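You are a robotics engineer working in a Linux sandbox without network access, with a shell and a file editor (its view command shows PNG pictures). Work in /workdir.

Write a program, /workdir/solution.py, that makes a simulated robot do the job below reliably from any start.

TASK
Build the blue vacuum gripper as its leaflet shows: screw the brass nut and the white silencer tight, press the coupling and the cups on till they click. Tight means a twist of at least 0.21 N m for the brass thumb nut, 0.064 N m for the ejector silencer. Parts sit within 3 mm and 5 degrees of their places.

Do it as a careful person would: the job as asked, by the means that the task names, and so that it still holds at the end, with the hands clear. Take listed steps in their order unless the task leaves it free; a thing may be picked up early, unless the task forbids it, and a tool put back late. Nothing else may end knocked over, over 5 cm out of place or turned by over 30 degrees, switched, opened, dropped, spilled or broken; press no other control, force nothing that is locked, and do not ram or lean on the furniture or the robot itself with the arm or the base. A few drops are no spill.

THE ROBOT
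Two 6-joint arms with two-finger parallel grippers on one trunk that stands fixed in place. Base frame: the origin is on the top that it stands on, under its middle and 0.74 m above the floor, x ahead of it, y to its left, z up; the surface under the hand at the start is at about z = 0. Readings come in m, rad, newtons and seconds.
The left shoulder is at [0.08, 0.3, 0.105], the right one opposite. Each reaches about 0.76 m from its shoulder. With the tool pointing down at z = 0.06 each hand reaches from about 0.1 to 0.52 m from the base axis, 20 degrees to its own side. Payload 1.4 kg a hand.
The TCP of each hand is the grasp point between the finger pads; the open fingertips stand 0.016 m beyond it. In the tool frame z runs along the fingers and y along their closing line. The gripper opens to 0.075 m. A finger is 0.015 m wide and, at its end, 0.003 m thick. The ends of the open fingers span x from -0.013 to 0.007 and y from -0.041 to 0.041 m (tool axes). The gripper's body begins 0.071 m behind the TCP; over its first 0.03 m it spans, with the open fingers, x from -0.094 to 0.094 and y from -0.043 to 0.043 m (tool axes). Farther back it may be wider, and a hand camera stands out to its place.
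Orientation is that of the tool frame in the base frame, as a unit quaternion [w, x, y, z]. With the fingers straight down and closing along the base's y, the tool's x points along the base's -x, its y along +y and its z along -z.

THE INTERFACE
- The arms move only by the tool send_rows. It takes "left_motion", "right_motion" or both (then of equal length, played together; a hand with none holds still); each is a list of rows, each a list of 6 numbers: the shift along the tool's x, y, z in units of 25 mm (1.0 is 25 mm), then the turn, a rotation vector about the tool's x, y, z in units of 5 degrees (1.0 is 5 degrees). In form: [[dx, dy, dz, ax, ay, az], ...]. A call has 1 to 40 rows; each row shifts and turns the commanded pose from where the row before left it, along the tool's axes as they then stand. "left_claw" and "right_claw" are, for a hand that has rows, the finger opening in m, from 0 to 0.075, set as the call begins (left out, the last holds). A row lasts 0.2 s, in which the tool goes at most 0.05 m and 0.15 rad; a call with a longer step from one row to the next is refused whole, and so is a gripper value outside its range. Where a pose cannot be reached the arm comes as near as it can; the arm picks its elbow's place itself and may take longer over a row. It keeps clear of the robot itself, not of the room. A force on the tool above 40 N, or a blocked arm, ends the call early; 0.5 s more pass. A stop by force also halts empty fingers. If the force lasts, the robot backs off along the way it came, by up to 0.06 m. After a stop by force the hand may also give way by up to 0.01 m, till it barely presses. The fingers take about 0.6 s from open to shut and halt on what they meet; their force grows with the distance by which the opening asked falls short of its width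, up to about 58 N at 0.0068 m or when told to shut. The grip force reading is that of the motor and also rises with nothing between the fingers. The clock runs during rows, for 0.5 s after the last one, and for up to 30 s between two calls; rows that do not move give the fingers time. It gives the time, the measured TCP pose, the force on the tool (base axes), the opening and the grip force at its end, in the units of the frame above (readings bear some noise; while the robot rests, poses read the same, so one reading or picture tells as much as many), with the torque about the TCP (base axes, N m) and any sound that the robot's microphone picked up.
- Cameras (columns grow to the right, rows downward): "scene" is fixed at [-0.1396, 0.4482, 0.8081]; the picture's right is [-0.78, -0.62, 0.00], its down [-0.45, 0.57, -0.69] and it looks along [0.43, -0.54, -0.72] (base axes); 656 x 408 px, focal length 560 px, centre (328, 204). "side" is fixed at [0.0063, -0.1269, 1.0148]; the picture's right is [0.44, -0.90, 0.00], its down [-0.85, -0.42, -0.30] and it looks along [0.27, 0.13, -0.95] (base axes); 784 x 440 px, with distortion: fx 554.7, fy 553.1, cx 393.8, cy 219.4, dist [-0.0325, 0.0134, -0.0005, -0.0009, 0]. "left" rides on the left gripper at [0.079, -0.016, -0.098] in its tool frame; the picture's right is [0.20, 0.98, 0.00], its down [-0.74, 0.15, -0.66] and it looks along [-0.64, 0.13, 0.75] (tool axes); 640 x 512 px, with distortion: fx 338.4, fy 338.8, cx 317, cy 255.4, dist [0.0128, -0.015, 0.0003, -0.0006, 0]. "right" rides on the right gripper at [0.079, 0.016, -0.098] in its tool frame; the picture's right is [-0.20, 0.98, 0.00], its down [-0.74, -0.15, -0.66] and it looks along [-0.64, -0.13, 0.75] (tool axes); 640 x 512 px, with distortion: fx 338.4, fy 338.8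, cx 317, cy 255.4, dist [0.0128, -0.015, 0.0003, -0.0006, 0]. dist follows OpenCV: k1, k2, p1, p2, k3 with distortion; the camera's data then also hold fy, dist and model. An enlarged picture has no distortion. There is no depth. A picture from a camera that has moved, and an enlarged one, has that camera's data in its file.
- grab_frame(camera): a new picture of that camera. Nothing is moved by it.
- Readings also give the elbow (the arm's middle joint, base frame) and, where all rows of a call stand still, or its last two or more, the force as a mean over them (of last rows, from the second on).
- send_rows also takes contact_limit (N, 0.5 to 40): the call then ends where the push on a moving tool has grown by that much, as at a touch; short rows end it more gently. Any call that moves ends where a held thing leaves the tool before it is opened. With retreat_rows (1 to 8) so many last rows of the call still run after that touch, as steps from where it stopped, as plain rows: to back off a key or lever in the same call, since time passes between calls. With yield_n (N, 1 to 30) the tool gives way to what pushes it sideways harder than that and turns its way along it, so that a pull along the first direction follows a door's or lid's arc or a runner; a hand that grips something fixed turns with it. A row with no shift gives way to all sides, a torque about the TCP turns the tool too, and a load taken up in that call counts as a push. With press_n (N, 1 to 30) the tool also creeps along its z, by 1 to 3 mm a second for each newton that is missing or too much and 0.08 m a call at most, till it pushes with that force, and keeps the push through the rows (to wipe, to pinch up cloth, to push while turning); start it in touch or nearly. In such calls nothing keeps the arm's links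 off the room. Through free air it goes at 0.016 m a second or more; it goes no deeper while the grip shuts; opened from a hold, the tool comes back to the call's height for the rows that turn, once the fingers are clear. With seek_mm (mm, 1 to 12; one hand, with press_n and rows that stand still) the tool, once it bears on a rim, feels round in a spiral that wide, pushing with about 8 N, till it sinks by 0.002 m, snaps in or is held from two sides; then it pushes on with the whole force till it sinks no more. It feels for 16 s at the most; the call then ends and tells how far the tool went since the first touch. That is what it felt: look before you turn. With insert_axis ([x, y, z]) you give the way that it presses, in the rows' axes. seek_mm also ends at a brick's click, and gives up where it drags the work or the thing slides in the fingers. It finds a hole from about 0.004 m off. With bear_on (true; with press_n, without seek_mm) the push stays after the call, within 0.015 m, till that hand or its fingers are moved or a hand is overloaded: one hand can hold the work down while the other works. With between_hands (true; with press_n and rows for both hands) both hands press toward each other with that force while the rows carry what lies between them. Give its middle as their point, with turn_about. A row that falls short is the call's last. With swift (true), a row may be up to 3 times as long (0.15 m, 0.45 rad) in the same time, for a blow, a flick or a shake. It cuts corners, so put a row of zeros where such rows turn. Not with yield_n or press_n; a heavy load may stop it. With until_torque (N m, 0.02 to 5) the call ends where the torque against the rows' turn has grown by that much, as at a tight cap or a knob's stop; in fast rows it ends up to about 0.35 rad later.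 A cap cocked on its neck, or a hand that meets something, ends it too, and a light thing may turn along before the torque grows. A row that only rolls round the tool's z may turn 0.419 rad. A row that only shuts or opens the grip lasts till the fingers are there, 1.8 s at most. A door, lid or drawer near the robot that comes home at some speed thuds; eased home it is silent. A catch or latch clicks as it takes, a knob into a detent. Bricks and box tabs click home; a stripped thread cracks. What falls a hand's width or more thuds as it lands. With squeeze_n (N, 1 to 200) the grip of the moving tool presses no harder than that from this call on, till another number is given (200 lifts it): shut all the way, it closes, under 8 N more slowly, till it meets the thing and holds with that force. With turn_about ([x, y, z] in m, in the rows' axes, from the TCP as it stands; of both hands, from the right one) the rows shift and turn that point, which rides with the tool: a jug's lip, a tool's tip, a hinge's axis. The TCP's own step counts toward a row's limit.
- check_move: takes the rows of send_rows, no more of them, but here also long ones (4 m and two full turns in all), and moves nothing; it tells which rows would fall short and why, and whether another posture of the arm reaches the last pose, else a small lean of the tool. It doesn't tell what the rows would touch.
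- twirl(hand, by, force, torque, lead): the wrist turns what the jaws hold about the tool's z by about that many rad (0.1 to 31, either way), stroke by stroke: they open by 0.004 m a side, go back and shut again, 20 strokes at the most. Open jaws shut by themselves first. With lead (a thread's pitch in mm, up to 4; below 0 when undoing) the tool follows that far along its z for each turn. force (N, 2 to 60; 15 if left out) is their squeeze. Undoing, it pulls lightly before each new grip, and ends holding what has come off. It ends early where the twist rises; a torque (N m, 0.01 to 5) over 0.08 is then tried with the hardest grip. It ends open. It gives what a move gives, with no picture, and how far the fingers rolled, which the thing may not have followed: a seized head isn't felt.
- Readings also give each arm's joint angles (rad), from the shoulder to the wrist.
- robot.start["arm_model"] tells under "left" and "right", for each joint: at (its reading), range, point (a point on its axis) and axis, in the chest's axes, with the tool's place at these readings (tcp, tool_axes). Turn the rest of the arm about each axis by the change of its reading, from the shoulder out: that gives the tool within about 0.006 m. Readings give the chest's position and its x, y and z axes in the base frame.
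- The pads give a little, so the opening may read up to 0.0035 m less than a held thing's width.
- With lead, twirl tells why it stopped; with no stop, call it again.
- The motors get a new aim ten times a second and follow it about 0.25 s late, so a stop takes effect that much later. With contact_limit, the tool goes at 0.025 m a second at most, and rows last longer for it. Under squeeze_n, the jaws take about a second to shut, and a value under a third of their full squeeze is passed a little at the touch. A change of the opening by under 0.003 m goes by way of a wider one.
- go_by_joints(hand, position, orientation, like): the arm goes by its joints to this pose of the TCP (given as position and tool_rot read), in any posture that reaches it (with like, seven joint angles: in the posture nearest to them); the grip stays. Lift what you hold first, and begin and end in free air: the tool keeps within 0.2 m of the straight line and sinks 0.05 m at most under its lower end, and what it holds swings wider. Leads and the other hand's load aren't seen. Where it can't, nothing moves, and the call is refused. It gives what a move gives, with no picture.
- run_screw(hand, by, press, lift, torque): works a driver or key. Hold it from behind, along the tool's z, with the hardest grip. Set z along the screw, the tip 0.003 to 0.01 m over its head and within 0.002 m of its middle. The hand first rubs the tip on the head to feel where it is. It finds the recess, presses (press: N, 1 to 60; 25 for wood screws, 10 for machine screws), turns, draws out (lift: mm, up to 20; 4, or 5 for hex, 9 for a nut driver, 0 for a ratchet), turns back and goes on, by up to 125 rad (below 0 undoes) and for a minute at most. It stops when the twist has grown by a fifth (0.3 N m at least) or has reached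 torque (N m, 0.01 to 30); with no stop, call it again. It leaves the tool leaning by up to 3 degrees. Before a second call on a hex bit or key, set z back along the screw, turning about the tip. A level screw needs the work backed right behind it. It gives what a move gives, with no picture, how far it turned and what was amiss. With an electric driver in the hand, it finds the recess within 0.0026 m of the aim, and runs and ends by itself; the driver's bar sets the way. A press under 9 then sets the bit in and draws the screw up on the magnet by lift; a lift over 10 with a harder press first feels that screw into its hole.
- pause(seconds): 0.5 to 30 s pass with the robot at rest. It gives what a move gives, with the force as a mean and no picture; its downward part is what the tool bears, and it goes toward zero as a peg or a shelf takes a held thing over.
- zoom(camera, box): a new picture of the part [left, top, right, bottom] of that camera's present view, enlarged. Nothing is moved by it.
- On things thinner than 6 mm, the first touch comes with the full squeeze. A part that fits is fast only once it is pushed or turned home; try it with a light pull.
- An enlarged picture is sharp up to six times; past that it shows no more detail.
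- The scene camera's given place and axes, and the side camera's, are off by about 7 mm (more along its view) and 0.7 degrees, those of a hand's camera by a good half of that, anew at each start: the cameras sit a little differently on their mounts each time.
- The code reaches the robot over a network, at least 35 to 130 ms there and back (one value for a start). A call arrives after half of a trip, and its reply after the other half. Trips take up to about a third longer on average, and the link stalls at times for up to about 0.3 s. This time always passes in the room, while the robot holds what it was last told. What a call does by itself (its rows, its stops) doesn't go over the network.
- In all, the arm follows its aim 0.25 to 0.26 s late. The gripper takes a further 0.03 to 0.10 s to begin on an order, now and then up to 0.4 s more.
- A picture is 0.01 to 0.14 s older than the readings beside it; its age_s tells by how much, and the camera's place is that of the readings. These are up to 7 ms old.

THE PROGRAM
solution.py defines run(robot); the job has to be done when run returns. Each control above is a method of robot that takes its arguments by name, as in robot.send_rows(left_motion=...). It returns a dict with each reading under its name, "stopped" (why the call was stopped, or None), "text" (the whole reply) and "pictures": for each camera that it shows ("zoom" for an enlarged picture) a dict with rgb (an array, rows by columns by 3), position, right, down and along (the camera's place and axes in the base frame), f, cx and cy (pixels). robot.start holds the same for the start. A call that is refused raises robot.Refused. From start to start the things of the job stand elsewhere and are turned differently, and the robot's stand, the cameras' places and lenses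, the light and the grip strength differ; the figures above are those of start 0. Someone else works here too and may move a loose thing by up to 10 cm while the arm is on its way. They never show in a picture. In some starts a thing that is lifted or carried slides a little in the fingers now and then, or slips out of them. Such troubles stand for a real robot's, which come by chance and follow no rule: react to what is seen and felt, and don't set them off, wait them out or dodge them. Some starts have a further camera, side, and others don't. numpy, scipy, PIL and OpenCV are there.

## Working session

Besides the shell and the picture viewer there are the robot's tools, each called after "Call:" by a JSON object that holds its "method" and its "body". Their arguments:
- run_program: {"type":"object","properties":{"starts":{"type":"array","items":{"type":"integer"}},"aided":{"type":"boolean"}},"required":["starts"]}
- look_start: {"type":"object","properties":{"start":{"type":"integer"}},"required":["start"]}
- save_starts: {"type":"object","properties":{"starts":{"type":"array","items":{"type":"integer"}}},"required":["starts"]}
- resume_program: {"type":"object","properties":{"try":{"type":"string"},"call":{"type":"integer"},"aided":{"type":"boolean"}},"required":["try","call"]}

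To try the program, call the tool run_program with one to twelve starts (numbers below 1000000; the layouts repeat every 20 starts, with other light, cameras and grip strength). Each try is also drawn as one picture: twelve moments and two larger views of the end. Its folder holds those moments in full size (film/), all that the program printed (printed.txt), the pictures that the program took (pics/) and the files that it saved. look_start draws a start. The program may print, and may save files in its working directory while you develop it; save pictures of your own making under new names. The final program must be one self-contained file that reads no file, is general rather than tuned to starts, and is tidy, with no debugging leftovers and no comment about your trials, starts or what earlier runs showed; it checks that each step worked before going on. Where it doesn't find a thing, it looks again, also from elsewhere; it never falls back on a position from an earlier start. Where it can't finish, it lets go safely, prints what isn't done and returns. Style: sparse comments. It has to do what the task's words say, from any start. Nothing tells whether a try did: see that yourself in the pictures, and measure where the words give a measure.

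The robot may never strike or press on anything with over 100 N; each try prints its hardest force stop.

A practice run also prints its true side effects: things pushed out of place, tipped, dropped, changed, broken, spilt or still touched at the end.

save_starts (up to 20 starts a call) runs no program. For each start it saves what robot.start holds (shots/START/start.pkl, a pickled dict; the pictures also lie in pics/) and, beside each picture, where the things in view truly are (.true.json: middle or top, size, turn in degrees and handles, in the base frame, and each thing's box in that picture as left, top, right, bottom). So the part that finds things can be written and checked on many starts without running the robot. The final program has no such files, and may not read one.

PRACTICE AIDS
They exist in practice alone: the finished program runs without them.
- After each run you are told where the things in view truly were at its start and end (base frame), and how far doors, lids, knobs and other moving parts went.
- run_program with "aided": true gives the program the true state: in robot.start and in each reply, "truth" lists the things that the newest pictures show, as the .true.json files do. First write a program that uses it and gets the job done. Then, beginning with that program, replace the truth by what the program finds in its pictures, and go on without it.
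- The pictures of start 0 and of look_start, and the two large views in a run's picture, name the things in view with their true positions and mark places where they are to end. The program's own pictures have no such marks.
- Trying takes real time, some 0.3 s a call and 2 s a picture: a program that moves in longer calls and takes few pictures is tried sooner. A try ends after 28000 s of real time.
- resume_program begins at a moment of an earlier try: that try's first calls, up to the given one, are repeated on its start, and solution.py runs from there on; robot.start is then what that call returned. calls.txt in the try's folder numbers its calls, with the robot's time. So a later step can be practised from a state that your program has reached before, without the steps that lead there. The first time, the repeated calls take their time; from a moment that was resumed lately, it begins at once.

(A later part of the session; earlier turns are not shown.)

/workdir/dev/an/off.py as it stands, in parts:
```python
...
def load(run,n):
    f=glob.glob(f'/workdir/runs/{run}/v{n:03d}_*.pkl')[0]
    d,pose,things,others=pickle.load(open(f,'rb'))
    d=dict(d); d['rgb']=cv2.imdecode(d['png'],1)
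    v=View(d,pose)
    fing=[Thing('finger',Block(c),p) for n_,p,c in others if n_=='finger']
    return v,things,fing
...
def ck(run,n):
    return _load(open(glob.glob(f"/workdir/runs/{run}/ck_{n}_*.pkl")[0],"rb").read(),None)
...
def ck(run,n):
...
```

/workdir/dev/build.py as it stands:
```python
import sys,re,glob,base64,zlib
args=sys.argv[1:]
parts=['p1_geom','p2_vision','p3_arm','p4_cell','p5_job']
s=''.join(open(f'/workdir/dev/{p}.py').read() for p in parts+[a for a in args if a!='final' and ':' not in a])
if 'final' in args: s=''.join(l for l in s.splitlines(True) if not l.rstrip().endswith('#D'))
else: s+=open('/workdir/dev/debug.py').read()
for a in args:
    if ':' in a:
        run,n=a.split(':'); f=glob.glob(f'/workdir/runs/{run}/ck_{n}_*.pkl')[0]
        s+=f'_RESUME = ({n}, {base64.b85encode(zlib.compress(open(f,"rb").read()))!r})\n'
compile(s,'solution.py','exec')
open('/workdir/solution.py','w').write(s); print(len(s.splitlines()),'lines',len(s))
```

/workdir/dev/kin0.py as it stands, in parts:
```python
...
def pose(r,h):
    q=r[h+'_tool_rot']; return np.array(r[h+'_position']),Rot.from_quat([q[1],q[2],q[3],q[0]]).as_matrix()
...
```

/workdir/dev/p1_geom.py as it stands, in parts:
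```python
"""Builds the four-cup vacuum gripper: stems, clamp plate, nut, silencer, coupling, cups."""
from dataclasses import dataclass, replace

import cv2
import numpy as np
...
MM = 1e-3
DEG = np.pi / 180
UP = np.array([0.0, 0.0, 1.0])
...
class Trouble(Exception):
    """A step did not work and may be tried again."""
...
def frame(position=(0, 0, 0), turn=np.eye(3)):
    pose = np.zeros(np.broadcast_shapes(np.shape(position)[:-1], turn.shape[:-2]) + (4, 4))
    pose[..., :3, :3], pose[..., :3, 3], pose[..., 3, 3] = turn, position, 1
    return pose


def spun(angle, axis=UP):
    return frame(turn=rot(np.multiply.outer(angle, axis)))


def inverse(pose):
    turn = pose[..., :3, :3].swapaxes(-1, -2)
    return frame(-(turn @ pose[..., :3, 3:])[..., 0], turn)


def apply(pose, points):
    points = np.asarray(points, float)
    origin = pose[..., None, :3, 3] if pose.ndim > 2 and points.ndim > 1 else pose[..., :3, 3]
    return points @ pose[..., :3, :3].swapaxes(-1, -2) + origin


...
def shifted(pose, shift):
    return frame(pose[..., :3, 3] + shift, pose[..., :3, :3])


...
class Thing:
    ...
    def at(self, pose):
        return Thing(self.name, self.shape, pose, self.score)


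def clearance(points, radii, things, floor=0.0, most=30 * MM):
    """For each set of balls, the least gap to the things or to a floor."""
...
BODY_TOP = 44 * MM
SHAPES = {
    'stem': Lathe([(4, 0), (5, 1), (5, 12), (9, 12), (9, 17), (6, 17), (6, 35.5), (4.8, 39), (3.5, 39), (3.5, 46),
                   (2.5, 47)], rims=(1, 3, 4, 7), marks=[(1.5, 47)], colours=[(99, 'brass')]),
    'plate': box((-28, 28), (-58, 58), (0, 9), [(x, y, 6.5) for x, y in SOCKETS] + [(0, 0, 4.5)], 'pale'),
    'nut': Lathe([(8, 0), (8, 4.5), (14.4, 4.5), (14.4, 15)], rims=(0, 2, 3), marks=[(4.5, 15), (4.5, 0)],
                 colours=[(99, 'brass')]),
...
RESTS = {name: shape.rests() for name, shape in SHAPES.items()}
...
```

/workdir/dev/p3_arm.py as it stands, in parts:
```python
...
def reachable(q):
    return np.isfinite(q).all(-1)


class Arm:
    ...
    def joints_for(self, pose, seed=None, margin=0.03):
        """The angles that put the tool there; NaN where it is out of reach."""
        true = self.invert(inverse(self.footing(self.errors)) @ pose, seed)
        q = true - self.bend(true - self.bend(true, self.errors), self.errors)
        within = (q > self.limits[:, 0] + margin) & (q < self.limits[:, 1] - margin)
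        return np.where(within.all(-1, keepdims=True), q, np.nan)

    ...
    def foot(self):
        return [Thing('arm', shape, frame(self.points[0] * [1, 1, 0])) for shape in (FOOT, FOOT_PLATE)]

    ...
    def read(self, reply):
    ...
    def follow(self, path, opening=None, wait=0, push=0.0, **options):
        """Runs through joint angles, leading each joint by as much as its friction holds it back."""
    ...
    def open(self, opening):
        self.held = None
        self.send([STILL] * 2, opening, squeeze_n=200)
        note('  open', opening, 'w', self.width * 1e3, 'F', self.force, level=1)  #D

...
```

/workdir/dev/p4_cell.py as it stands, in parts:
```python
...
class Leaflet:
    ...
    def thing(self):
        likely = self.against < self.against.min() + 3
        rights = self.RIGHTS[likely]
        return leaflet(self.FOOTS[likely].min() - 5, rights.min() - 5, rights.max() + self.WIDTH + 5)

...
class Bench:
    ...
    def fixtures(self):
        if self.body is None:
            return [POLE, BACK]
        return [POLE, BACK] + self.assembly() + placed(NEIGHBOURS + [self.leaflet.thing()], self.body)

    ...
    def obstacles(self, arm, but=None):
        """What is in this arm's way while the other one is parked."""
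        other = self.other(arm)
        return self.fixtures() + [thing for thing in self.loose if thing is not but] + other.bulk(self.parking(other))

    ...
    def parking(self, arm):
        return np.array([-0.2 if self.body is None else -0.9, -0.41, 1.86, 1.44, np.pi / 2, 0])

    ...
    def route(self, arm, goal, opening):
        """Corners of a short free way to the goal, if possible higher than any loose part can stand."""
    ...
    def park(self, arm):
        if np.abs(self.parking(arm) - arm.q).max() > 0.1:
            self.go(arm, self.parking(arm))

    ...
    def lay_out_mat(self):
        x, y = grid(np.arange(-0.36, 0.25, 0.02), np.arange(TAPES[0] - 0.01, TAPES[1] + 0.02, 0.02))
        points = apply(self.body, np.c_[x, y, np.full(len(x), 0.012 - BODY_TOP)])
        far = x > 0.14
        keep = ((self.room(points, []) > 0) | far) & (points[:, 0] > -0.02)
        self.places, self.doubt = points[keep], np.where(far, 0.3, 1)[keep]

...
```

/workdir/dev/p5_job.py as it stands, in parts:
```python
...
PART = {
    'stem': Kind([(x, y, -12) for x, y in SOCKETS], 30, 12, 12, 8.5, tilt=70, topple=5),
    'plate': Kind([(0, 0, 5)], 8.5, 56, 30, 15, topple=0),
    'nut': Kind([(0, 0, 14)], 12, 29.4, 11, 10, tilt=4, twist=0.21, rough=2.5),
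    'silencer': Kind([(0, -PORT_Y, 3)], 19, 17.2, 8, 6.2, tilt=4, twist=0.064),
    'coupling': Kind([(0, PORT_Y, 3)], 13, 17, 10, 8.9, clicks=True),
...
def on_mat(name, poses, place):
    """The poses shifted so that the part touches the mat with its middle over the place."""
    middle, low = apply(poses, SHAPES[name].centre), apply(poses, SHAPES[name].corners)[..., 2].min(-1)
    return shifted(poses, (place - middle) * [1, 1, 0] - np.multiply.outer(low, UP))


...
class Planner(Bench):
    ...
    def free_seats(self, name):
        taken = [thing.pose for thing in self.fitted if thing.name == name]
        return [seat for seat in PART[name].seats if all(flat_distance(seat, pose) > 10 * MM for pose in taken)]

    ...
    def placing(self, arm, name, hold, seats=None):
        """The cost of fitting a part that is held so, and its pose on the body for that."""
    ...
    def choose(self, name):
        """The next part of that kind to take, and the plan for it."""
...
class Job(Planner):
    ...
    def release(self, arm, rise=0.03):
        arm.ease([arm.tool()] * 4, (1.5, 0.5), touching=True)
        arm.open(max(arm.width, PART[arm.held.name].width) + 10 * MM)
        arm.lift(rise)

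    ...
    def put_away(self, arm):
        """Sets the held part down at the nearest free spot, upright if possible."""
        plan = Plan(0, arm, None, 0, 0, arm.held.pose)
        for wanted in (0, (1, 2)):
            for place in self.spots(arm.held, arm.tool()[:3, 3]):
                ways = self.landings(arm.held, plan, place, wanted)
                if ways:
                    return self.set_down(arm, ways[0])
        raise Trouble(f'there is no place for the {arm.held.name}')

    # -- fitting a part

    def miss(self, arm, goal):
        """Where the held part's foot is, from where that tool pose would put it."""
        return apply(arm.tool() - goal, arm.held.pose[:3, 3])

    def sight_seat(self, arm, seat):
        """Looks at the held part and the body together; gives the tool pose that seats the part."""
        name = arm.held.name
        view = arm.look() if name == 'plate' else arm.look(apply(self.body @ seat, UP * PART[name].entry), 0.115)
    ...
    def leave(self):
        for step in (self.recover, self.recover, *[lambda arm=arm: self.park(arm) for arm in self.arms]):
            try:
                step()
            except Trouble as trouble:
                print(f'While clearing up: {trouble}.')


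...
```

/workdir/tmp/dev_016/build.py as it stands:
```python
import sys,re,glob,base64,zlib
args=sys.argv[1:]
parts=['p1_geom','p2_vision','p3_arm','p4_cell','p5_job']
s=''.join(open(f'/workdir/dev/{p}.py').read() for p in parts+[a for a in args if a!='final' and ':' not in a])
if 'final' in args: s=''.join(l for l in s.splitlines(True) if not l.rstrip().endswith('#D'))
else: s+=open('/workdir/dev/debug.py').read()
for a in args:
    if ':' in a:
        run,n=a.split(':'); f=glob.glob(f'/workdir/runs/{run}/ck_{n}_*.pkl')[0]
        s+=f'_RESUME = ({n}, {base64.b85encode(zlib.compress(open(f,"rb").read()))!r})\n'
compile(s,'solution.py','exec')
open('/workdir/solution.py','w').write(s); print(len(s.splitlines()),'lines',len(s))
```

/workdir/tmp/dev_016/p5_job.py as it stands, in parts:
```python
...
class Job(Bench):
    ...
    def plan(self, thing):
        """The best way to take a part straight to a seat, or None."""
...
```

```bash
cd /workdir && cat > dev/an/lay.py <<'EOF'
exec(open('/workdir/dev/an/off.py').read())
import json,time,copy
np.set_printoptions(precision=3,suppress=True,linewidth=200)
LOG=[]
def note(*a,level=0): LOG.append(a)
BODIES={}
for c,ls in (((0.34,-0.055),(0,1,2,5,9,10,13,14,15,17)),((0.34,-0.155),(4,16,19)),((0.29,-0.105),(6,11,18)),((0.29,-0.155),(7,8)),((0.29,-0.055),(12,)),((0.24,-0.155),(3,))):
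    for l in ls: BODIES[l]=c
NAMES={'cup stem':'stem','clamp plate':'plate','brass thumb nut':'nut','ejector silencer':'silencer','hose coupling':'coupling','suction cup':'cup'}
def layout(L):
    j=ck('022_start32',263)
    j.body=frame([*BODIES[L],BODY_TOP]); j.fitted=[]; j.started=None; j.outlooks={}; j.setbacks=0; j.barred=[]
    for a in j.arms: a.motor=j.parking(a); a.drag=np.zeros(6); a.held=None
    T={}
    for f in glob.glob(f'/workdir/shots/{L}/pics/*.true.json'):
        for t in json.load(open(f))['things']:
            if t['name'] in NAMES: T[(t['name'],tuple(t['centre']))]=t
    j.loose=[]
    for t in T.values():
        n=NAMES[t['name']]
        if t['tilt']>40: pose=on_mat(n,RESTS[n][1:][np.argmin([abs(np.sin(np.arctan2(*r[1::-1,2])-t['yaw']*DEG)) for r in RESTS[n][1:]])],np.array(t['centre']))
        else: pose=frame([*t['centre'][:2],0])@spun((t['yaw']-90)*DEG)
        j.loose.append(Thing(n,SHAPES[n],pose,1.0))
    j.lay_out_mat(); j.doubt[:]=0
    return j
def simulate(j,names=PART,verbose=True):
    out=[]
    for name in names:
        for _ in range(12):
            if not j.free_seats(name): break
            LOG.clear()
            try: thing,plan=j.choose(name)
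            except Trouble as t:
                out.append((name,'FAIL')); 
                for s in j.free_seats(name): j.fitted.append(Thing(name,SHAPES[name],s))
                break
            out.append(LOG[-1][1:])
            j.loose.remove(thing)
            if plan.release is None: j.fitted.append(thing.at(j.placing(plan.arm,name,plan.hold)[1]))
            else: j.loose.append(thing.at(plan.rest))
    return out
EOF
cat > /tmp/l1.py <<'EOF'
exec(open('/workdir/dev/an/lay.py').read())
for L in map(int,sys.argv[1:]):
    j=layout(L); t=time.time()
    out=simulate(j)
    print(L,round(time.time()-t),'s', max(o[4] for o in out if o[1]!='FAIL'))
    for o in out:
        if o[1]!='direct' or o[6]>0 or o[4]>7: print('   ',*o)
    sys.stdout.flush()
EOF
export OMP_NUM_THREADS=1; (python /tmp/l1.py 12 0 1 2 3 4 5 6 7 8 > /tmp/o1.txt 2>&1 &  python /tmp/l1.py 9 10 11 13 14 15 16 17 18 19 > /tmp/o2.txt 2>&1; wait); cat /tmp/o1.txt /tmp/o2.txt
```

```text
12 6 s 6.7
    silencer shifting [ 0.11  -0.23   0.015] right 6.0 tilt 20 [ 0.13  -0.028  0.   ]
0 3 s 6.9
    stem direct [0.329 0.22  0.024] left 5.2 tilt 20 None
    cup direct [ 0.154 -0.104  0.012] right 3.8 tilt 10 None
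1 3 s 7.1
    nut direct [ 0.339 -0.192  0.007] right 7.1 tilt 0 None
    cup direct [0.315 0.243 0.012] left 4.3 tilt 10 None
2 4 s 6.9
    cup FAIL
3 26 s 15.0
    stem shifting [ 0.032 -0.147  0.008] right 8.1 tilt 10 [ 0.152 -0.248  0.012]
    stem righting [ 0.14  -0.228  0.008] left 15.0 tilt 43 [ 0.08  -0.068  0.   ]
    nut direct [0.244 0.125 0.007] right 7.6 tilt 0 None
    cup direct [0.345 0.149 0.012] left 4.7 tilt 10 None
4 4 s 6.7
    stem direct [ 0.48  -0.063  0.024] right 5.6 tilt 10 None
    stem direct [0.463 0.123 0.024] left 5.6 tilt 20 None
5 3 s 6.8
    cup direct [ 0.129 -0.167  0.012] right 3.8 tilt 10 None
6 7 s 6.7
    stem direct [0.292 0.16  0.024] left 5.2 tilt 20 None
    nut shifting [ 0.078 -0.167  0.007] right 5.7 tilt 10 [ 0.17  -0.098  0.   ]
    cup direct [0.407 0.05  0.012] right 5.0 tilt 10 None
7 3 s 6.9
8 4 s 6.8
    stem direct [0.311 0.121 0.024] left 5.0 tilt 10 None
    stem direct [0.473 0.132 0.024] left 6.7 tilt 30 None
9 8 s 6.8
    stem direct [0.439 0.061 0.024] left 4.6 tilt 10 None
    nut shifting [0.388 0.234 0.007] left 3.9 tilt 0 [ 0.22  -0.048  0.   ]
    silencer shifting [0.475 0.146 0.015] left 3.6 tilt 0 [ 0.22  -0.048  0.   ]
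    cup direct [ 0.309 -0.227  0.012] right 3.8 tilt 10 None
10 3 s 6.9
    stem direct [0.419 0.041 0.024] left 4.5 tilt 10 None
    cup direct [0.454 0.238 0.012] left 4.6 tilt 10 None
11 4 s 6.9
    cup direct [0.471 0.184 0.012] left 6.5 tilt 30 None
13 3 s 6.9
    stem direct [0.431 0.064 0.024] left 4.5 tilt 10 None
    stem direct [0.276 0.207 0.024] left 5.2 tilt 20 None
    cup direct [0.479 0.193 0.012] left 5.2 tilt 20 None
14 4 s 6.8
    stem direct [0.483 0.077 0.024] left 5.8 tilt 20 None
    stem direct [0.501 0.224 0.024] left 5.7 tilt 20 None
    cup direct [ 0.199 -0.148  0.012] right 3.8 tilt 10 None
15 3 s 6.8
    stem direct [0.424 0.038 0.024] left 4.6 tilt 10 None
    cup direct [0.461 0.092 0.012] left 4.2 tilt 10 None
    cup direct [ 0.383 -0.368  0.012] right 3.9 tilt 10 None
16 3 s 7.0
    cup direct [0.478 0.042 0.012] right 5.6 tilt 20 None
17 4 s 7.7
    nut direct [0.236 0.128 0.007] right 7.7 tilt 0 None
    cup direct [0.431 0.056 0.012] left 4.2 tilt 10 None
    cup direct [ 0.161 -0.058  0.012] right 3.8 tilt 10 None
18 6 s 6.8
    stem direct [0.327 0.213 0.024] left 5.9 tilt 20 None
    silencer shifting [0.275 0.155 0.015] left 2.7 tilt 0 [ 0.17  -0.098  0.   ]
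19 4 s 7.0
    stem direct [0.448 0.103 0.024] left 6.7 tilt 30 None
    coupling direct [ 0.134 -0.252  0.012] right 7.0 tilt 20 None
```

```bash
cd /workdir && for d in runs/0{19,20,21,22}_*; do echo $d; grep -v '^  ' $d/log.txt | grep -E -A3 'not where|slipped|missed|left the tool' | grep -E 'TROUBLE|PLAN|SLIP' | cut -c1-150; done; cat > /tmp/l2.py <<'EOF'
exec(open('/workdir/dev/an/lay.py').read())
rng=np.random.default_rng(int(sys.argv[1])); res=[]
for k in range(int(sys.argv[2])):
    L=rng.integers(20); j=layout(L)
    name=rng.choice(['stem']*4+['plate','nut','silencer','coupling']+['cup']*4)
    if L in (2,3): continue
    names=list(PART); 
    for n in names[:names.index(name)]:
        j.loose=[t for t in j.loose if t.name!=n]; j.fitted+=[Thing(n,SHAPES[n],s) for s in PART[n].seats]
    th=rng.choice([t for t in j.loose if t.name==name])
    for _ in range(50):
        a=rng.uniform(0,7); d=rng.uniform(.04,.1)
        p=shifted(th.pose,[d*np.cos(a),d*np.sin(a),0])
        c=apply(p,th.shape.corners)
        if clearance(c,0,[t for t in j.loose if t is not th]+j.fixtures()+[a.foot()[0] for a in j.arms],-1)>0.01: break
    th.pose=p
    j.loose=[t for t in j.loose if t is th or t.name!=name]
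    LOG.clear()
    try: j.choose(name); o=LOG[-1][1:]; res.append(o[1])
    except Trouble: print('FAIL',L,name,th.middle,(inverse(j.body)@p)[:2,3],flush=True); res.append('fail')
import collections; print(collections.Counter(res))
EOF
export OMP_NUM_THREADS=1; (timeout 500 python /tmp/l2.py 1 250 > /tmp/o1.txt 2>&1 &  timeout 500 python /tmp/l2.py 2 250 > /tmp/o2.txt 2>&1; wait); cat /tmp/o1.txt /tmp/o2.txt
```

```text
runs/019_start25
runs/019_start3
[266 #111] TROUBLE the fingers missed the stem
[283 #116] PLAN stem shifting [  31.1 -147.4    7.8]mm right 5.8 tilt 0 [ 160.6 -157.    11.6]mm
[317 #130] TROUBLE the fingers missed the stem
[319 #132] PLAN stem shifting [  30.7 -147.6    7.8]mm right 7.1 tilt 0 [ 114.6 -190.2   11.6]mm
[363 #146] TROUBLE the fingers missed the stem
[370 #150] PLAN stem shifting [  30.5 -145.4    7.8]mm right 7.4 tilt 0 [  73.7 -105.6   11.6]mm
[398 #162] TROUBLE the fingers missed the stem
[404 #165] PLAN stem shifting [  31.6 -149.     7.8]mm right 6.8 tilt 0 [ 134.5 -191.    11.6]mm
[438 #179] TROUBLE the fingers missed the stem
[441 #181] PLAN stem shifting [  30.8 -147.3    7.8]mm right 6.3 tilt 0 [ 105.2 -126.4   11.6]mm
[489 #194] TROUBLE the fingers missed the stem
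[489 #194] PLAN stem shifting [237.2 153.9   7.8]mm right 10.4 tilt 37 [180.4 -32.5  11.6]mm
[497 #198] TROUBLE the stem is not where it was seen
[548 #213] TROUBLE the fingers missed the stem
[554 #216] PLAN stem shifting [  33.9 -149.4    7.8]mm right 7.1 tilt 10 [ 140.6 -156.2   11.6]mm
[588 #230] TROUBLE the fingers missed the stem
runs/020_start3
runs/021_start22
runs/021_start23
runs/021_start26
runs/021_start29
runs/022_start27
runs/022_start28
runs/022_start30
runs/022_start31
runs/022_start32
runs/022_start43
[361 #180] TROUBLE the plate is not where it was seen
FAIL 8 coupling [ 0.066 -0.369  0.012] [-0.224 -0.214]
FAIL 18 plate [ 0.283 -0.245  0.005] [-0.007 -0.14 ]
Counter({'direct': 211, 'shifting': 6, 'fail': 2})
FAIL 10 plate [ 0.359 -0.27   0.005] [ 0.019 -0.215]
FAIL 7 cup [ 0.065 -0.197  0.012] [-0.225 -0.042]
FAIL 18 plate [ 0.273 -0.235  0.005] [-0.017 -0.13 ]
FAIL 1 plate [ 0.342 -0.214  0.005] [ 0.002 -0.159]
Counter({'direct': 215, 'shifting': 4, 'fail': 4})
```

```bash
cd /workdir && python - <<'EOF'
p='dev/p5_job.py'; s=open(p).read()
s=s.replace('''        raise Trouble(f'there is no place for the {arm.held.name}')
''','''        raise Trouble(f'there is no place for the {arm.held.name}')

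    def let_go(self, arm):
        """The last resort: lowers the held part onto whatever is under it."""
        if arm.held:
            q = arm.joints_for(shifted(arm.tool(), np.outer(np.arange(0, -0.3, -3 * MM), UP)), arm.q, margin=0.003)
            gaps = arm.gaps(np.nan_to_num(q), self.obstacles(arm), arm.width, arm.held)
            count = np.argmin(np.r_[reachable(q) & (gaps > min(gaps[0], 3 * MM) - MM), False])
            arm.follow(q[max(count - 1, 0) % 3:max(count, 1):3], touching=True)
            self.release(arm)
''')
s=s.replace('''        for step in (self.recover, self.recover, *[lambda arm=arm: self.park(arm) for arm in self.arms]):
''','''        last = [partial(step, arm) for step in (self.let_go, self.park) for arm in self.arms]
        for step in [self.recover] * 2 + last:
''')
open(p,'w').write(s)
p='dev/p1_geom.py'; s=open(p).read()
s=s.replace("from dataclasses import dataclass, replace\n","from dataclasses import dataclass, replace\nfrom functools import partial\n")
open(p,'w').write(s)
EOF
python dev/build.py; cat > /tmp/a2.py <<'EOF'
exec(open('/workdir/dev/an/off.py').read())
j=ck('022_start43',180); arm=j.arms[0]; j.arms[1].motor=j.parking(j.arms[1])
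j.loose=[t for t in j.loose if t.name!='plate']
v,things,f=load('022_start43',74)
pl=Thing('plate',SHAPES['plate'],load('022_start43',72)[1][0][1])
hold=things[0][1]
tool=shifted(pl.pose@inverse(hold),UP*.02)
arm.motor=arm.joints_for(tool); arm.held=pl.at(hold); arm.width=.056
cost,seat=j.placing(arm,'plate',hold)
goal=arm.joints_for(shifted(j.body@seat@inverse(hold),UP*.037))
print(cost,[arm.tool(q)[:3,3]*1e3 for q in j.route(arm,goal,.056)])
EOF
python /tmp/a2.py
```

```text
2009 lines 101804
2.9972294581794108 [array([ 121.2, -411.7,   84.7]), array([ 238.3, -156.1,  123.8]), array([ 238.3, -156.1,  103.8])]
```

Call:
{"method": "run_program", "body": {"starts": [52,63,40,41,45,33]}}

```text
start 52: the program ran to its end; ended at 767 s after 327 calls; force stops 0; side effects: none; picture: runs/023_start52/film.png
truly, at the start (base frame, m): cup stem middle [0.373, -0.016, 0.024], turned 98.0 degrees; cup stem middle [0.412, 0.17, 0.024], turned -172.0 degrees; cup stem middle [0.305, -0.19, 0.024], turned -108.0 degrees; cup stem middle [0.179, 0.192, 0.024], turned -154.0 degrees; clamp plate middle [0.294, -0.286, 0.005], turned -95.0 degrees; brass thumb nut middle [0.129, -0.143, 0.008], turned -22.0 degrees; ejector silencer middle [0.11, -0.23, 0.015], turned 153.0 degrees; hose coupling middle [0.165, 0.009, 0.012], turned 138.0 degrees; suction cup middle [0.224, 0.121, 0.012], turned -16.0 degrees; suction cup middle [0.158, -0.083, 0.012], turned -129.0 degrees; suction cup middle [0.359, -0.273, 0.012], turned 75.0 degrees; suction cup middle [0.374, -0.124, 0.012], turned 179.0 degrees; inlet filter middle [0.415, 0.33, 0.02], turned -90.0 degrees; blue pump head middle [0.31, 0.32, 0.013], turned -90.0 degrees; pump diaphragm middle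 [0.418, 0.405, 0.007], turned -90.0 degrees; valve plate middle [0.31, 0.408, 0.005], turned -90.0 degrees
truly, at the end (base frame, m): cup stem middle [0.273, -0.1, 0.055], turned 24.0 degrees; cup stem middle [0.273, -0.01, 0.055], turned -67.0 degrees; cup stem middle [0.307, -0.1, 0.055], turned -78.0 degrees; cup stem middle [0.307, -0.01, 0.055], turned -109.0 degrees; clamp plate middle [0.29, -0.055, 0.053], turned -90.0 degrees; brass thumb nut middle [0.29, -0.055, 0.065], turned 12.0 degrees; ejector silencer middle [0.11, -0.23, 0.015], turned 153.0 degrees; hose coupling middle [0.165, 0.009, 0.012], turned 138.0 degrees; suction cup middle [0.224, 0.121, 0.012], turned -16.0 degrees; suction cup middle [0.158, -0.083, 0.012], turned -129.0 degrees; suction cup middle [0.359, -0.273, 0.012], turned 75.0 degrees; suction cup middle [0.374, -0.124, 0.012], turned 179.0 degrees; green lens middle [0.12, -0.455, 0.028], turned -90.0 degrees; black thumb nut middle [0.185, 0.465, 0.008], turned -90.0 degrees; black thumb nut middle [0.185, 0.408, 0.008], turned -90.0 degrees; top cover middle [0.16, -0.555, 0.008], turned -90.0 degrees
Stopped: no hand can take the silencer.
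Not fitted: 1 x silencer, 1 x coupling, 4 x cup.

start 63: the program ran to its end; ended at 301 s after 130 calls; force stops 0; side effects: none; picture: runs/023_start63/film.png
truly, at the start (base frame, m): cup stem middle [0.13, -0.19, 0.024], turned -62.0 degrees; cup stem middle [0.032, -0.147, 0.008], turned 58.0 degrees; cup stem middle [0.432, 0.094, 0.024], turned -82.0 degrees; cup stem middle [0.103, 0.02, 0.024], turned 150.0 degrees; clamp plate middle [0.209, -0.394, 0.005], turned -8.0 degrees; brass thumb nut middle [0.244, 0.125, 0.008], turned 97.0 degrees; ejector silencer middle [0.386, 0.038, 0.015], turned 167.0 degrees; hose coupling middle [0.136, -0.104, 0.012], turned -157.0 degrees; suction cup middle [0.345, 0.149, 0.012], turned -79.0 degrees; suction cup middle [0.17, 0.066, 0.012], turned 150.0 degrees; suction cup middle [0.199, -0.315, 0.012], turned -143.0 degrees; suction cup middle [0.274, -0.321, 0.012], turned 39.0 degrees; pump diaphragm middle [0.368, 0.305, 0.007], turned -90.0 degrees; inlet filter middle [0.365, 0.23, 0.02], turned -90.0 degrees; vacuum gripper leaflet middle [0.491, -0.216, 0.133], turned -89.0 degrees; valve plate middle [0.26, 0.308, 0.005], turned -90.0 degrees
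truly, at the end (base frame, m): cup stem middle [0.257, -0.2, 0.056], turned -47.0 degrees; cup stem middle [0.032, -0.147, 0.008], turned 58.0 degrees; cup stem middle [0.257, -0.11, 0.056], turned -172.0 degrees; cup stem middle [0.223, -0.11, 0.056], turned 120.0 degrees; clamp plate middle [0.209, -0.394, 0.005], turned -8.0 degrees; brass thumb nut middle [0.244, 0.125, 0.008], turned 97.0 degrees; ejector silencer middle [0.386, 0.038, 0.015], turned 167.0 degrees; hose coupling middle [0.136, -0.104, 0.012], turned -157.0 degrees; suction cup middle [0.345, 0.149, 0.012], turned -79.0 degrees; suction cup middle [0.17, 0.066, 0.012], turned 150.0 degrees; suction cup middle [0.199, -0.315, 0.012], turned -143.0 degrees; suction cup middle [0.274, -0.321, 0.012], turned 39.0 degrees; link pipe middle [0.135, 0.475, 0.013], turned -90.0 degrees; pump drive middle [0.24, 0.475, 0.05], turned -90.0 degrees; green lens middle [0.07, -0.555, 0.028], turned -90.0 degrees; valve plate middle [0.26, 0.308, 0.005], turned -90.0 degrees
Stopped: no hand can take the stem.
Not fitted: 1 x stem, 1 x plate, 1 x nut, 1 x silencer, 1 x coupling, 4 x cup.

start 40: the program ran to its end; ended at 779 s after 424 calls; force stops 0; side effects: none; picture: runs/023_start40/film.png
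truly, at the start (base frame, m): cup stem middle [0.329, 0.22, 0.024], turned -32.0 degrees; cup stem middle [0.233, 0.092, 0.024], turned 35.0 degrees; cup stem middle [0.248, 0.187, 0.024], turned -68.0 degrees; cup stem middle [0.238, 0.01, 0.024], turned 177.0 degrees; clamp plate middle [0.411, -0.278, 0.005], turned -31.0 degrees; brass thumb nut middle [0.128, 0.021, 0.008], turned 23.0 degrees; ejector silencer middle [0.252, -0.095, 0.015], turned -82.0 degrees; hose coupling middle [0.294, -0.238, 0.012], turned 178.0 degrees; suction cup middle [0.437, -0.023, 0.012], turned 27.0 degrees; suction cup middle [0.463, -0.087, 0.012], turned 170.0 degrees; suction cup middle [0.154, -0.104, 0.012], turned 117.0 degrees; suction cup middle [0.466, -0.143, 0.012], turned -65.0 degrees; blue pump head middle [0.36, 0.32, 0.013], turned -90.0 degrees; inlet filter middle [0.465, 0.33, 0.02], turned -90.0 degrees; valve plate middle [0.36, 0.408, 0.005], turned -90.0 degrees; pump diaphragm middle [0.468, 0.405, 0.007], turned -90.0 degrees
truly, at the end (base frame, m): cup stem middle [0.357, -0.1, 0.055], turned -46.0 degrees; cup stem middle [0.323, -0.01, 0.055], turned 124.0 degrees; cup stem middle [0.357, -0.01, 0.055], turned 22.0 degrees; cup stem middle [0.323, -0.1, 0.055], turned 147.0 degrees; clamp plate middle [0.341, -0.055, 0.053], turned 91.0 degrees; brass thumb nut middle [0.34, -0.055, 0.065], turned 36.0 degrees; ejector silencer middle [0.34, -0.141, 0.062], turned -66.0 degrees; hose coupling middle [0.34, 0.031, 0.059], turned -43.0 degrees; suction cup middle [0.323, -0.1, 0.083], turned 132.0 degrees; suction cup middle [0.357, -0.1, 0.083], turned 35.0 degrees; suction cup middle [0.357, -0.01, 0.083], turned 72.0 degrees; suction cup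 middle [0.323, -0.01, 0.083], turned 175.0 degrees; green lens middle [0.17, -0.455, 0.028], turned -90.0 degrees; red bulb middle [0.08, -0.455, 0.014], turned -90.0 degrees; terminal housing middle [0.11, -0.545, 0.026], turned -90.0 degrees; top cover middle [0.21, -0.555, 0.008], turned -90.0 degrees
The gripper is built.

start 41: the program ran to its end; ended at 1083 s after 510 calls; force stops 0; side effects: none; picture: runs/023_start41/film.png
truly, at the start (base frame, m): cup stem middle [0.205, -0.112, 0.024], turned 174.0 degrees; cup stem middle [0.436, -0.037, 0.024], turned -81.0 degrees; cup stem middle [0.208, -0.061, 0.024], turned 56.0 degrees; cup stem middle [0.257, -0.055, 0.024], turned 90.0 degrees; clamp plate middle [0.379, -0.27, 0.005], turned 1.0 degrees; brass thumb nut middle [0.339, -0.192, 0.008], turned -87.0 degrees; ejector silencer middle [0.127, 0.049, 0.015], turned 127.0 degrees; hose coupling middle [0.449, 0.016, 0.012], turned -44.0 degrees; suction cup middle [0.199, 0.045, 0.012], turned -56.0 degrees; suction cup middle [0.315, 0.243, 0.012], turned 94.0 degrees; suction cup middle [0.346, -0.342, 0.012], turned -74.0 degrees; suction cup middle [0.307, 0.076, 0.012], turned -100.0 degrees; blue pump head middle [0.36, 0.32, 0.013], turned -90.0 degrees; inlet filter middle [0.465, 0.33, 0.02], turned -90.0 degrees; valve plate middle [0.36, 0.408, 0.005], turned -90.0 degrees; pump diaphragm middle [0.468, 0.405, 0.007], turned -90.0 degrees
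truly, at the end (base frame, m): cup stem middle [0.357, -0.01, 0.055], turned -142.0 degrees; cup stem middle [0.357, -0.1, 0.055], turned 173.0 degrees; cup stem middle [0.323, -0.01, 0.055], turned -5.0 degrees; cup stem middle [0.323, -0.1, 0.055], turned 75.0 degrees; clamp plate middle [0.339, -0.054, 0.053], turned 90.0 degrees; brass thumb nut middle [0.34, -0.055, 0.065], turned 50.0 degrees; ejector silencer middle [0.34, -0.141, 0.062], turned 164.0 degrees; hose coupling middle [0.34, 0.031, 0.059], turned -120.0 degrees; suction cup middle [0.357, -0.1, 0.083], turned -146.0 degrees; suction cup middle [0.357, -0.01, 0.083], turned 138.0 degrees; suction cup middle [0.323, -0.01, 0.083], turned -120.0 degrees; suction cup middle [0.323, -0.1, 0.083], turned 155.0 degrees; green lens middle [0.17, -0.455, 0.028], turned -90.0 degrees; red bulb middle [0.08, -0.455, 0.014], turned -90.0 degrees; black thumb nut middle [0.235, 0.408, 0.008], turned -90.0 degrees; black thumb nut middle [0.235, 0.465, 0.008], turned -90.0 degrees
Stopped: the cup is not where it was seen.
Not fitted: 1 x cup.

start 45: the program ran to its end; ended at 784 s after 414 calls; force stops 0; side effects: none; picture: runs/023_start45/film.png
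truly, at the start (base frame, m): cup stem middle [0.297, 0.108, 0.024], turned -174.0 degrees; cup stem middle [0.308, -0.211, 0.024], turned 110.0 degrees; cup stem middle [0.19, -0.048, 0.024], turned -176.0 degrees; cup stem middle [0.387, 0.223, 0.024], turned -35.0 degrees; clamp plate middle [0.461, -0.349, 0.005], turned -94.0 degrees; brass thumb nut middle [0.223, -0.263, 0.008], turned 86.0 degrees; ejector silencer middle [0.153, -0.069, 0.015], turned 112.0 degrees; hose coupling middle [0.314, -0.263, 0.012], turned -174.0 degrees; suction cup middle [0.234, -0.003, 0.012], turned 101.0 degrees; suction cup middle [0.466, -0.019, 0.012], turned 9.0 degrees; suction cup middle [0.372, -0.208, 0.012], turned 5.0 degrees; suction cup middle [0.129, -0.167, 0.012], turned 71.0 degrees; blue pump head middle [0.36, 0.32, 0.013], turned -90.0 degrees; inlet filter middle [0.465, 0.33, 0.02], turned -90.0 degrees; valve plate middle [0.36, 0.408, 0.005], turned -90.0 degrees; pump diaphragm middle [0.468, 0.405, 0.007], turned -90.0 degrees
truly, at the end (base frame, m): cup stem middle [0.323, -0.01, 0.055], turned -144.0 degrees; cup stem middle [0.357, -0.1, 0.055], turned 171.0 degrees; cup stem middle [0.323, -0.1, 0.055], turned -176.0 degrees; cup stem middle [0.357, -0.01, 0.055], turned 10.0 degrees; clamp plate middle [0.34, -0.055, 0.053], turned -90.0 degrees; brass thumb nut middle [0.34, -0.055, 0.065], turned 179.0 degrees; ejector silencer middle [0.34, -0.141, 0.062], turned 147.0 degrees; hose coupling middle [0.34, 0.031, 0.059], turned -24.0 degrees; suction cup middle [0.323, -0.1, 0.083], turned 10.0 degrees; suction cup middle [0.323, -0.01, 0.083], turned -44.0 degrees; suction cup middle [0.357, -0.1, 0.083], turned -10.0 degrees; suction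 cup middle [0.357, -0.01, 0.083], turned 56.0 degrees; green lens middle [0.17, -0.455, 0.028], turned -90.0 degrees; black thumb nut middle [0.235, 0.408, 0.008], turned -90.0 degrees; black thumb nut middle [0.235, 0.465, 0.008], turned -90.0 degrees; red bulb middle [0.08, -0.455, 0.014], turned -90.0 degrees
The gripper is built.

start 33: the program ran to its end; ended at 813 s after 412 calls; force stops 0; side effects: none; picture: runs/023_start33/film.png
truly, at the start (base frame, m): cup stem middle [0.276, 0.207, 0.024], turned 20.0 degrees; cup stem middle [0.123, -0.102, 0.024], turned -111.0 degrees; cup stem middle [0.431, 0.064, 0.024], turned -174.0 degrees; cup stem middle [0.197, 0.09, 0.024], turned 114.0 degrees; clamp plate middle [0.349, -0.27, 0.005], turned -155.0 degrees; brass thumb nut middle [0.182, -0.277, 0.008], turned 61.0 degrees; ejector silencer middle [0.203, -0.029, 0.015], turned -46.0 degrees; hose coupling middle [0.105, 0.062, 0.012], turned 96.0 degrees; suction cup middle [0.479, 0.193, 0.012], turned 100.0 degrees; suction cup middle [0.226, -0.141, 0.012], turned 5.0 degrees; suction cup middle [0.169, -0.116, 0.012], turned -53.0 degrees; suction cup middle [0.254, 0.09, 0.012], turned -19.0 degrees; blue pump head middle [0.36, 0.32, 0.013], turned -90.0 degrees; inlet filter middle [0.465, 0.33, 0.02], turned -90.0 degrees; valve plate middle [0.36, 0.408, 0.005], turned -90.0 degrees; pump diaphragm middle [0.468, 0.405, 0.007], turned -90.0 degrees
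truly, at the end (base frame, m): cup stem middle [0.357, -0.01, 0.055], turned 80.0 degrees; cup stem middle [0.323, -0.1, 0.055], turned -117.0 degrees; cup stem middle [0.323, -0.01, 0.055], turned -41.0 degrees; cup stem middle [0.357, -0.1, 0.055], turned 100.0 degrees; clamp plate middle [0.339, -0.054, 0.053], turned -90.0 degrees; brass thumb nut middle [0.34, -0.055, 0.065], turned 171.0 degrees; ejector silencer middle [0.34, -0.141, 0.062], turned 6.0 degrees; hose coupling middle [0.34, 0.031, 0.059], turned 174.0 degrees; suction cup middle [0.357, -0.01, 0.083], turned -156.0 degrees; suction cup middle [0.323, -0.1, 0.083], turned 5.0 degrees; suction cup middle [0.323, -0.01, 0.083], turned -61.0 degrees; suction cup middle [0.357, -0.1, 0.083], turned -95.0 degrees; green lens middle [0.17, -0.455, 0.028], turned -90.0 degrees; black thumb nut middle [0.235, 0.408, 0.008], turned -90.0 degrees; red bulb middle [0.08, -0.455, 0.014], turned -90.0 degrees; black thumb nut middle [0.235, 0.465, 0.008], turned -90.0 degrees
The gripper is built.
```

```bash
cd /workdir; for s in 52 63 41; do echo == $s; grep -v '^  ' runs/023_start$s/log.txt | grep -E 'PLAN|TROUBLE|INSPECT (cup|sil)|part ' | tail -42 | cut -c1-170; done
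```

```text
== 52
[100 #44] PLAN stem direct [371.6 -16.   23.5]mm right 3.7 tilt 0 None
[115 #47] part stem [np.float64(0.82), np.float64(0.23)] 115 [372.5 -16.3  -1.3]mm [ 0.9 -0.3 -1.3 -0.7  5.8 -0. ]
[149 #66] PLAN stem direct [ 305.4 -190.7   23.5]mm right 3 tilt 0 None
[153 #69] part stem [np.float64(0.81), np.float64(0.12)] 116 [ 304.4 -189.8   -0.6]mm [-1.   0.9 -0.6  2.9 10.8 -0. ]
[178 #87] PLAN stem direct [409.4 169.5  23.5]mm left 3.7 tilt 0 None
[189 #91] part stem [np.float64(0.76), np.float64(0.27)] 107 [410.1 168.5  -0.4]mm [ 0.7 -1.  -0.4 11.7  6.5  0. ]
[222 #111] PLAN stem direct [177.5 189.1  23.5]mm left 3.5 tilt 0 None
[226 #114] part stem [np.float64(0.73), np.float64(0.19)] 103 [177.6 191.1   1.9]mm [ 0.1  2.   1.9  5.2  7.5 -0. ]
[255 #133] PLAN plate direct [ 294.2 -287.2    4.5]mm right 5.4 tilt 0 None
[267 #137] part plate [np.float64(0.27)] 64 [ 296.2 -286.7    0.9]mm [  2.    0.5   0.9  -0.2   5.1 -35. ]
[267 #138] TROUBLE the plate is not where it was seen
[274 #141] PLAN plate direct [ 293.6 -286.3    4.4]mm right 5.7 tilt 0 None
[281 #144] part plate [np.float64(0.93)] 218 [ 294.5 -286.6    1.3]mm [ 1.  -0.2  1.4 -2.8  3.  -0.9]
[311 #162] PLAN nut direct [ 126.6 -145.9    7.5]mm right 6.8 tilt 0 None
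[316 #166] part nut [np.float64(0.75), np.float64(0.47)] 83 [ 127.6 -143.3    1.4]mm [ 1.   2.6  1.4 -0.1 -1.2 -0. ]
[505 #253] PLAN silencer shifting [ 109.1 -230.9   14.5]mm right 6.4 tilt 20 [190.3 -49.5   0. ]mm
[511 #256] part silencer [np.float64(0.81), np.float64(0.44)] 120 [ 108.2 -231.9   -0. ]mm [-0.9 -1.  -0.  -1.   3.8  0. ]
[516 #259] TROUBLE the right arm fell short of its aim
[516 #259] PLAN silencer shifting [ 108.3 -231.9   14.5]mm left 9.6 tilt 43 [190.3 -49.5   0. ]mm
[530 #262] TROUBLE the left arm fell short of its aim
[530 #262] PLAN silencer shifting [ 108.3 -231.9   14.5]mm right 12.5 tilt 43 [190.3 -49.5   0. ]mm
[547 #267] part silencer [np.float64(0.82), np.float64(0.45)] 117 [ 107.3 -231.4    0.2]mm [-0.9  0.5  0.2  1.2  4.  -0. ]
[555 #270] TROUBLE the right arm fell short of its aim
[555 #270] TROUBLE no hand can take the silencer
[602 #286] TROUBLE no hand can take the silencer
[611 #288] TROUBLE no hand can take the silencer
[627 #291] TROUBLE no hand can take the silencer
[633 #293] TROUBLE no hand can take the silencer
[759 #326] TROUBLE no hand can take the silencer
== 63
[84 #40] PLAN stem direct [ 127.2 -192.6   23.5]mm right 3.1 tilt 0 None
[88 #42] part stem [np.float64(0.79), np.float64(0.22)] 112 [ 129.2 -189.4   -0.5]mm [ 2.1  3.2 -0.5  8.3  9.4 -0. ]
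[120 #62] PLAN stem direct [99.6 18.  23.5]mm right 3.1 tilt 0 None
[124 #65] part stem [np.float64(0.65), np.float64(0.22)] 92 [98.9 21.   2.4]mm [-0.7  3.   2.4  3.9 13.8 -0. ]
[152 #84] PLAN stem direct [429.4  95.4  23.5]mm left 4.8 tilt 10 None
[164 #89] part stem [np.float64(0.83), np.float64(0.14)] 120 [429.   93.4  -1.6]mm [-0.5 -2.  -1.6  4.9 12.2 -0. ]
[196 #108] PLAN stem shifting [  29.1 -149.4    7.8]mm right 6.2 tilt 10 [ 108.4 -187.2   11.6]mm
[213 #112] part stem [np.float64(0.74), np.float64(0.24)] 111 [  37.5 -170.1   10.7]mm [  2.4   1.7  -0.9   4.2   1.6 110.7]
[213 #113] TROUBLE the stem needs another grip
[213 #113] PLAN stem shifting [  29.  -148.5    7.1]mm right 10.3 tilt 20 [  70.  -145.7   11.6]mm
[213 #113] TROUBLE no free way for the right arm
[213 #113] TROUBLE no hand can take the stem
[241 #116] PLAN stem shifting [  29.8 -148.2    7.8]mm right 7.2 tilt 10 [ 146.  -190.3   11.6]mm
[258 #120] part stem [np.float64(0.72), np.float64(0.24)] 108 [  37.6 -170.5   11.1]mm [  1.9   0.1  -0.5   4.6   1.8 112.1]
[258 #121] TROUBLE the stem needs another grip
[258 #121] TROUBLE no hand can take the stem
[264 #123] TROUBLE no hand can take the stem
[273 #125] TROUBLE no hand can take the stem
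[282 #127] TROUBLE no hand can take the stem
[290 #129] TROUBLE no hand can take the stem
== 41
[59 #31] part stem [np.float64(0.84), np.float64(0.27)] 120 [259.  -52.2   0.6]mm [ 0.2  2.4  0.6  2.3  8.9 -0. ]
[94 #50] PLAN stem direct [438.  -37.9  23.5]mm right 4 tilt 0 None
[100 #53] part stem [np.float64(0.89), np.float64(0.33)] 126 [436.6 -36.4  -0.5]mm [-1.4  1.5 -0.5 -4.1  3.6 -0. ]
[132 #72] PLAN stem direct [209.9 -56.9  23.5]mm right 3.1 tilt 0 None
[136 #75] part stem [np.float64(0.81), np.float64(0.19)] 114 [209.4 -58.4   0.6]mm [-0.5 -1.5  0.6  3.2  5.6  0. ]
[168 #94] PLAN stem direct [ 205.8 -109.6   23.5]mm right 3.3 tilt 0 None
[173 #97] part stem [np.float64(0.82), np.float64(0.24)] 117 [ 206.2 -109.2    0.1]mm [ 0.4  0.4  0.1  2.   5.6 -0. ]
[199 #114] PLAN plate direct [ 375.4 -272.5    8.1]mm right 4.5 tilt 0 None
[207 #118] part plate [np.float64(0.95)] 222 [ 377.5 -269.6    1.3]mm [ 2.   2.9 -2.3 -3.  -0.2 -4.9]
[255 #143] PLAN nut direct [ 338.7 -191.3    7.5]mm right 7 tilt 0 None
[264 #146] part nut [np.float64(0.9), np.float64(0.58)] 98 [ 338.2 -192.4   -1. ]mm [-0.4 -1.1 -1.   0.5  1.9  0. ]
[463 #232] PLAN silencer direct [129.4  55.1  14.5]mm right 5.2 tilt 0 None
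[468 #235] part silencer [np.float64(0.89), np.float64(0.53)] 132 [129.6  52.7   1.5]mm [ 0.2 -2.4  1.5 13.1  9.   0. ]
[510 #254] INSPECT silencer [0.74 0.72 0.4  0.49] 110 height 3.23 was 1.69
[536 #263] INSPECT silencer [0.77 0.73 0.79 0.4 ] 115 height 1.6 was 1.89
[553 #273] INSPECT silencer [0.8  0.76 0.75 0.4 ] 120 height 0.86 was 0.934
[571 #283] INSPECT silencer [0.77 0.77 0.77 0.36] 116 height 0.0352 was 0.194
[586 #293] INSPECT silencer [0.72 0.53 0.71 0.39] 108 height -1.2 was 0
[586 #293] PLAN coupling direct [451.1  15.4  11.9]mm left 5.3 tilt 0 None
[597 #297] part coupling [np.float64(0.85), np.float64(0.44)] 116 [448.9  14.8  -0.6]mm [-2.2 -0.7 -0.6  1.6  6.4  0. ]
[639 #319] PLAN cup direct [310.4  77.3  12. ]mm right 4.1 tilt 0 None
[652 #323] part cup [np.float64(0.92), np.float64(0.22)] 103 [309.6  76.4   1.4]mm [-0.8 -0.9  1.4  5.1 10.6 -0. ]
[684 #342] INSPECT cup [0.78 0.77 0.77 0.17] 86 height 0.562 was 0
[684 #342] PLAN cup direct [199.   47.5  12. ]mm right 3.2 tilt 0 None
[690 #346] part cup [np.float64(0.96), np.float64(0.22)] 107 [201.5  46.5   2. ]mm [ 2.6 -1.   2.  10.8  8.2 -0. ]
[716 #363] INSPECT cup [0.77 0.77 0.77 0.13] 86 height 0.0597 was 0
[716 #363] PLAN cup direct [ 344.9 -342.2   12. ]mm right 3.2 tilt 0 None
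[721 #366] part cup [np.float64(0.97), np.float64(0.19)] 110 [ 344.2 -342.     1.4]mm [-0.7  0.2  1.4 -9.3 -3.6  0. ]
[752 #385] INSPECT cup [0.75 0.77 0.69 0.17] 84 height -0.348 was 0
[752 #385] PLAN cup direct [320.3 242.1  12. ]mm left 3.9 tilt 10 None
[763 #389] part cup [np.float64(0.95), np.float64(0.11)] 115 [319.8 243.4   3.7]mm [-0.5  1.4  3.7 -2.3 -4.8 -0. ]
[788 #406] INSPECT cup [0.14 0.14 0.07 0.16] 15 height -0.187 was 0
[788 #407] INSPECT cup [0.08 0.15 0.07 0.17] 9 height 0.265 was 0
[788 #407] TROUBLE the cup did not stay in its place
[902 #447] TROUBLE the cup was not found
[1030 #491] TROUBLE the cup was not found
[1044 #496] PLAN cup direct [404.8  20.1  12. ]mm right 7.3 tilt 10 None
[1050 #499] part cup [np.float64(0.04), np.float64(0.22)] 8 [400.1  12.7  19. ]mm [   -4.7    -7.3    19.      0.  -3141.6     1. ]
[1050 #500] TROUBLE the cup is not where it was seen
[1057 #503] PLAN cup direct [409.7  14.6  12. ]mm left 6.3 tilt 10 None
[1070 #507] part cup [np.float64(0.07), np.float64(0.06)] 6 [406.2   8.6  -3.5]mm [-3.5 -5.9 -3.5 -0.1  0.3  0. ]
[1070 #508] TROUBLE the cup is not where it was seen
```

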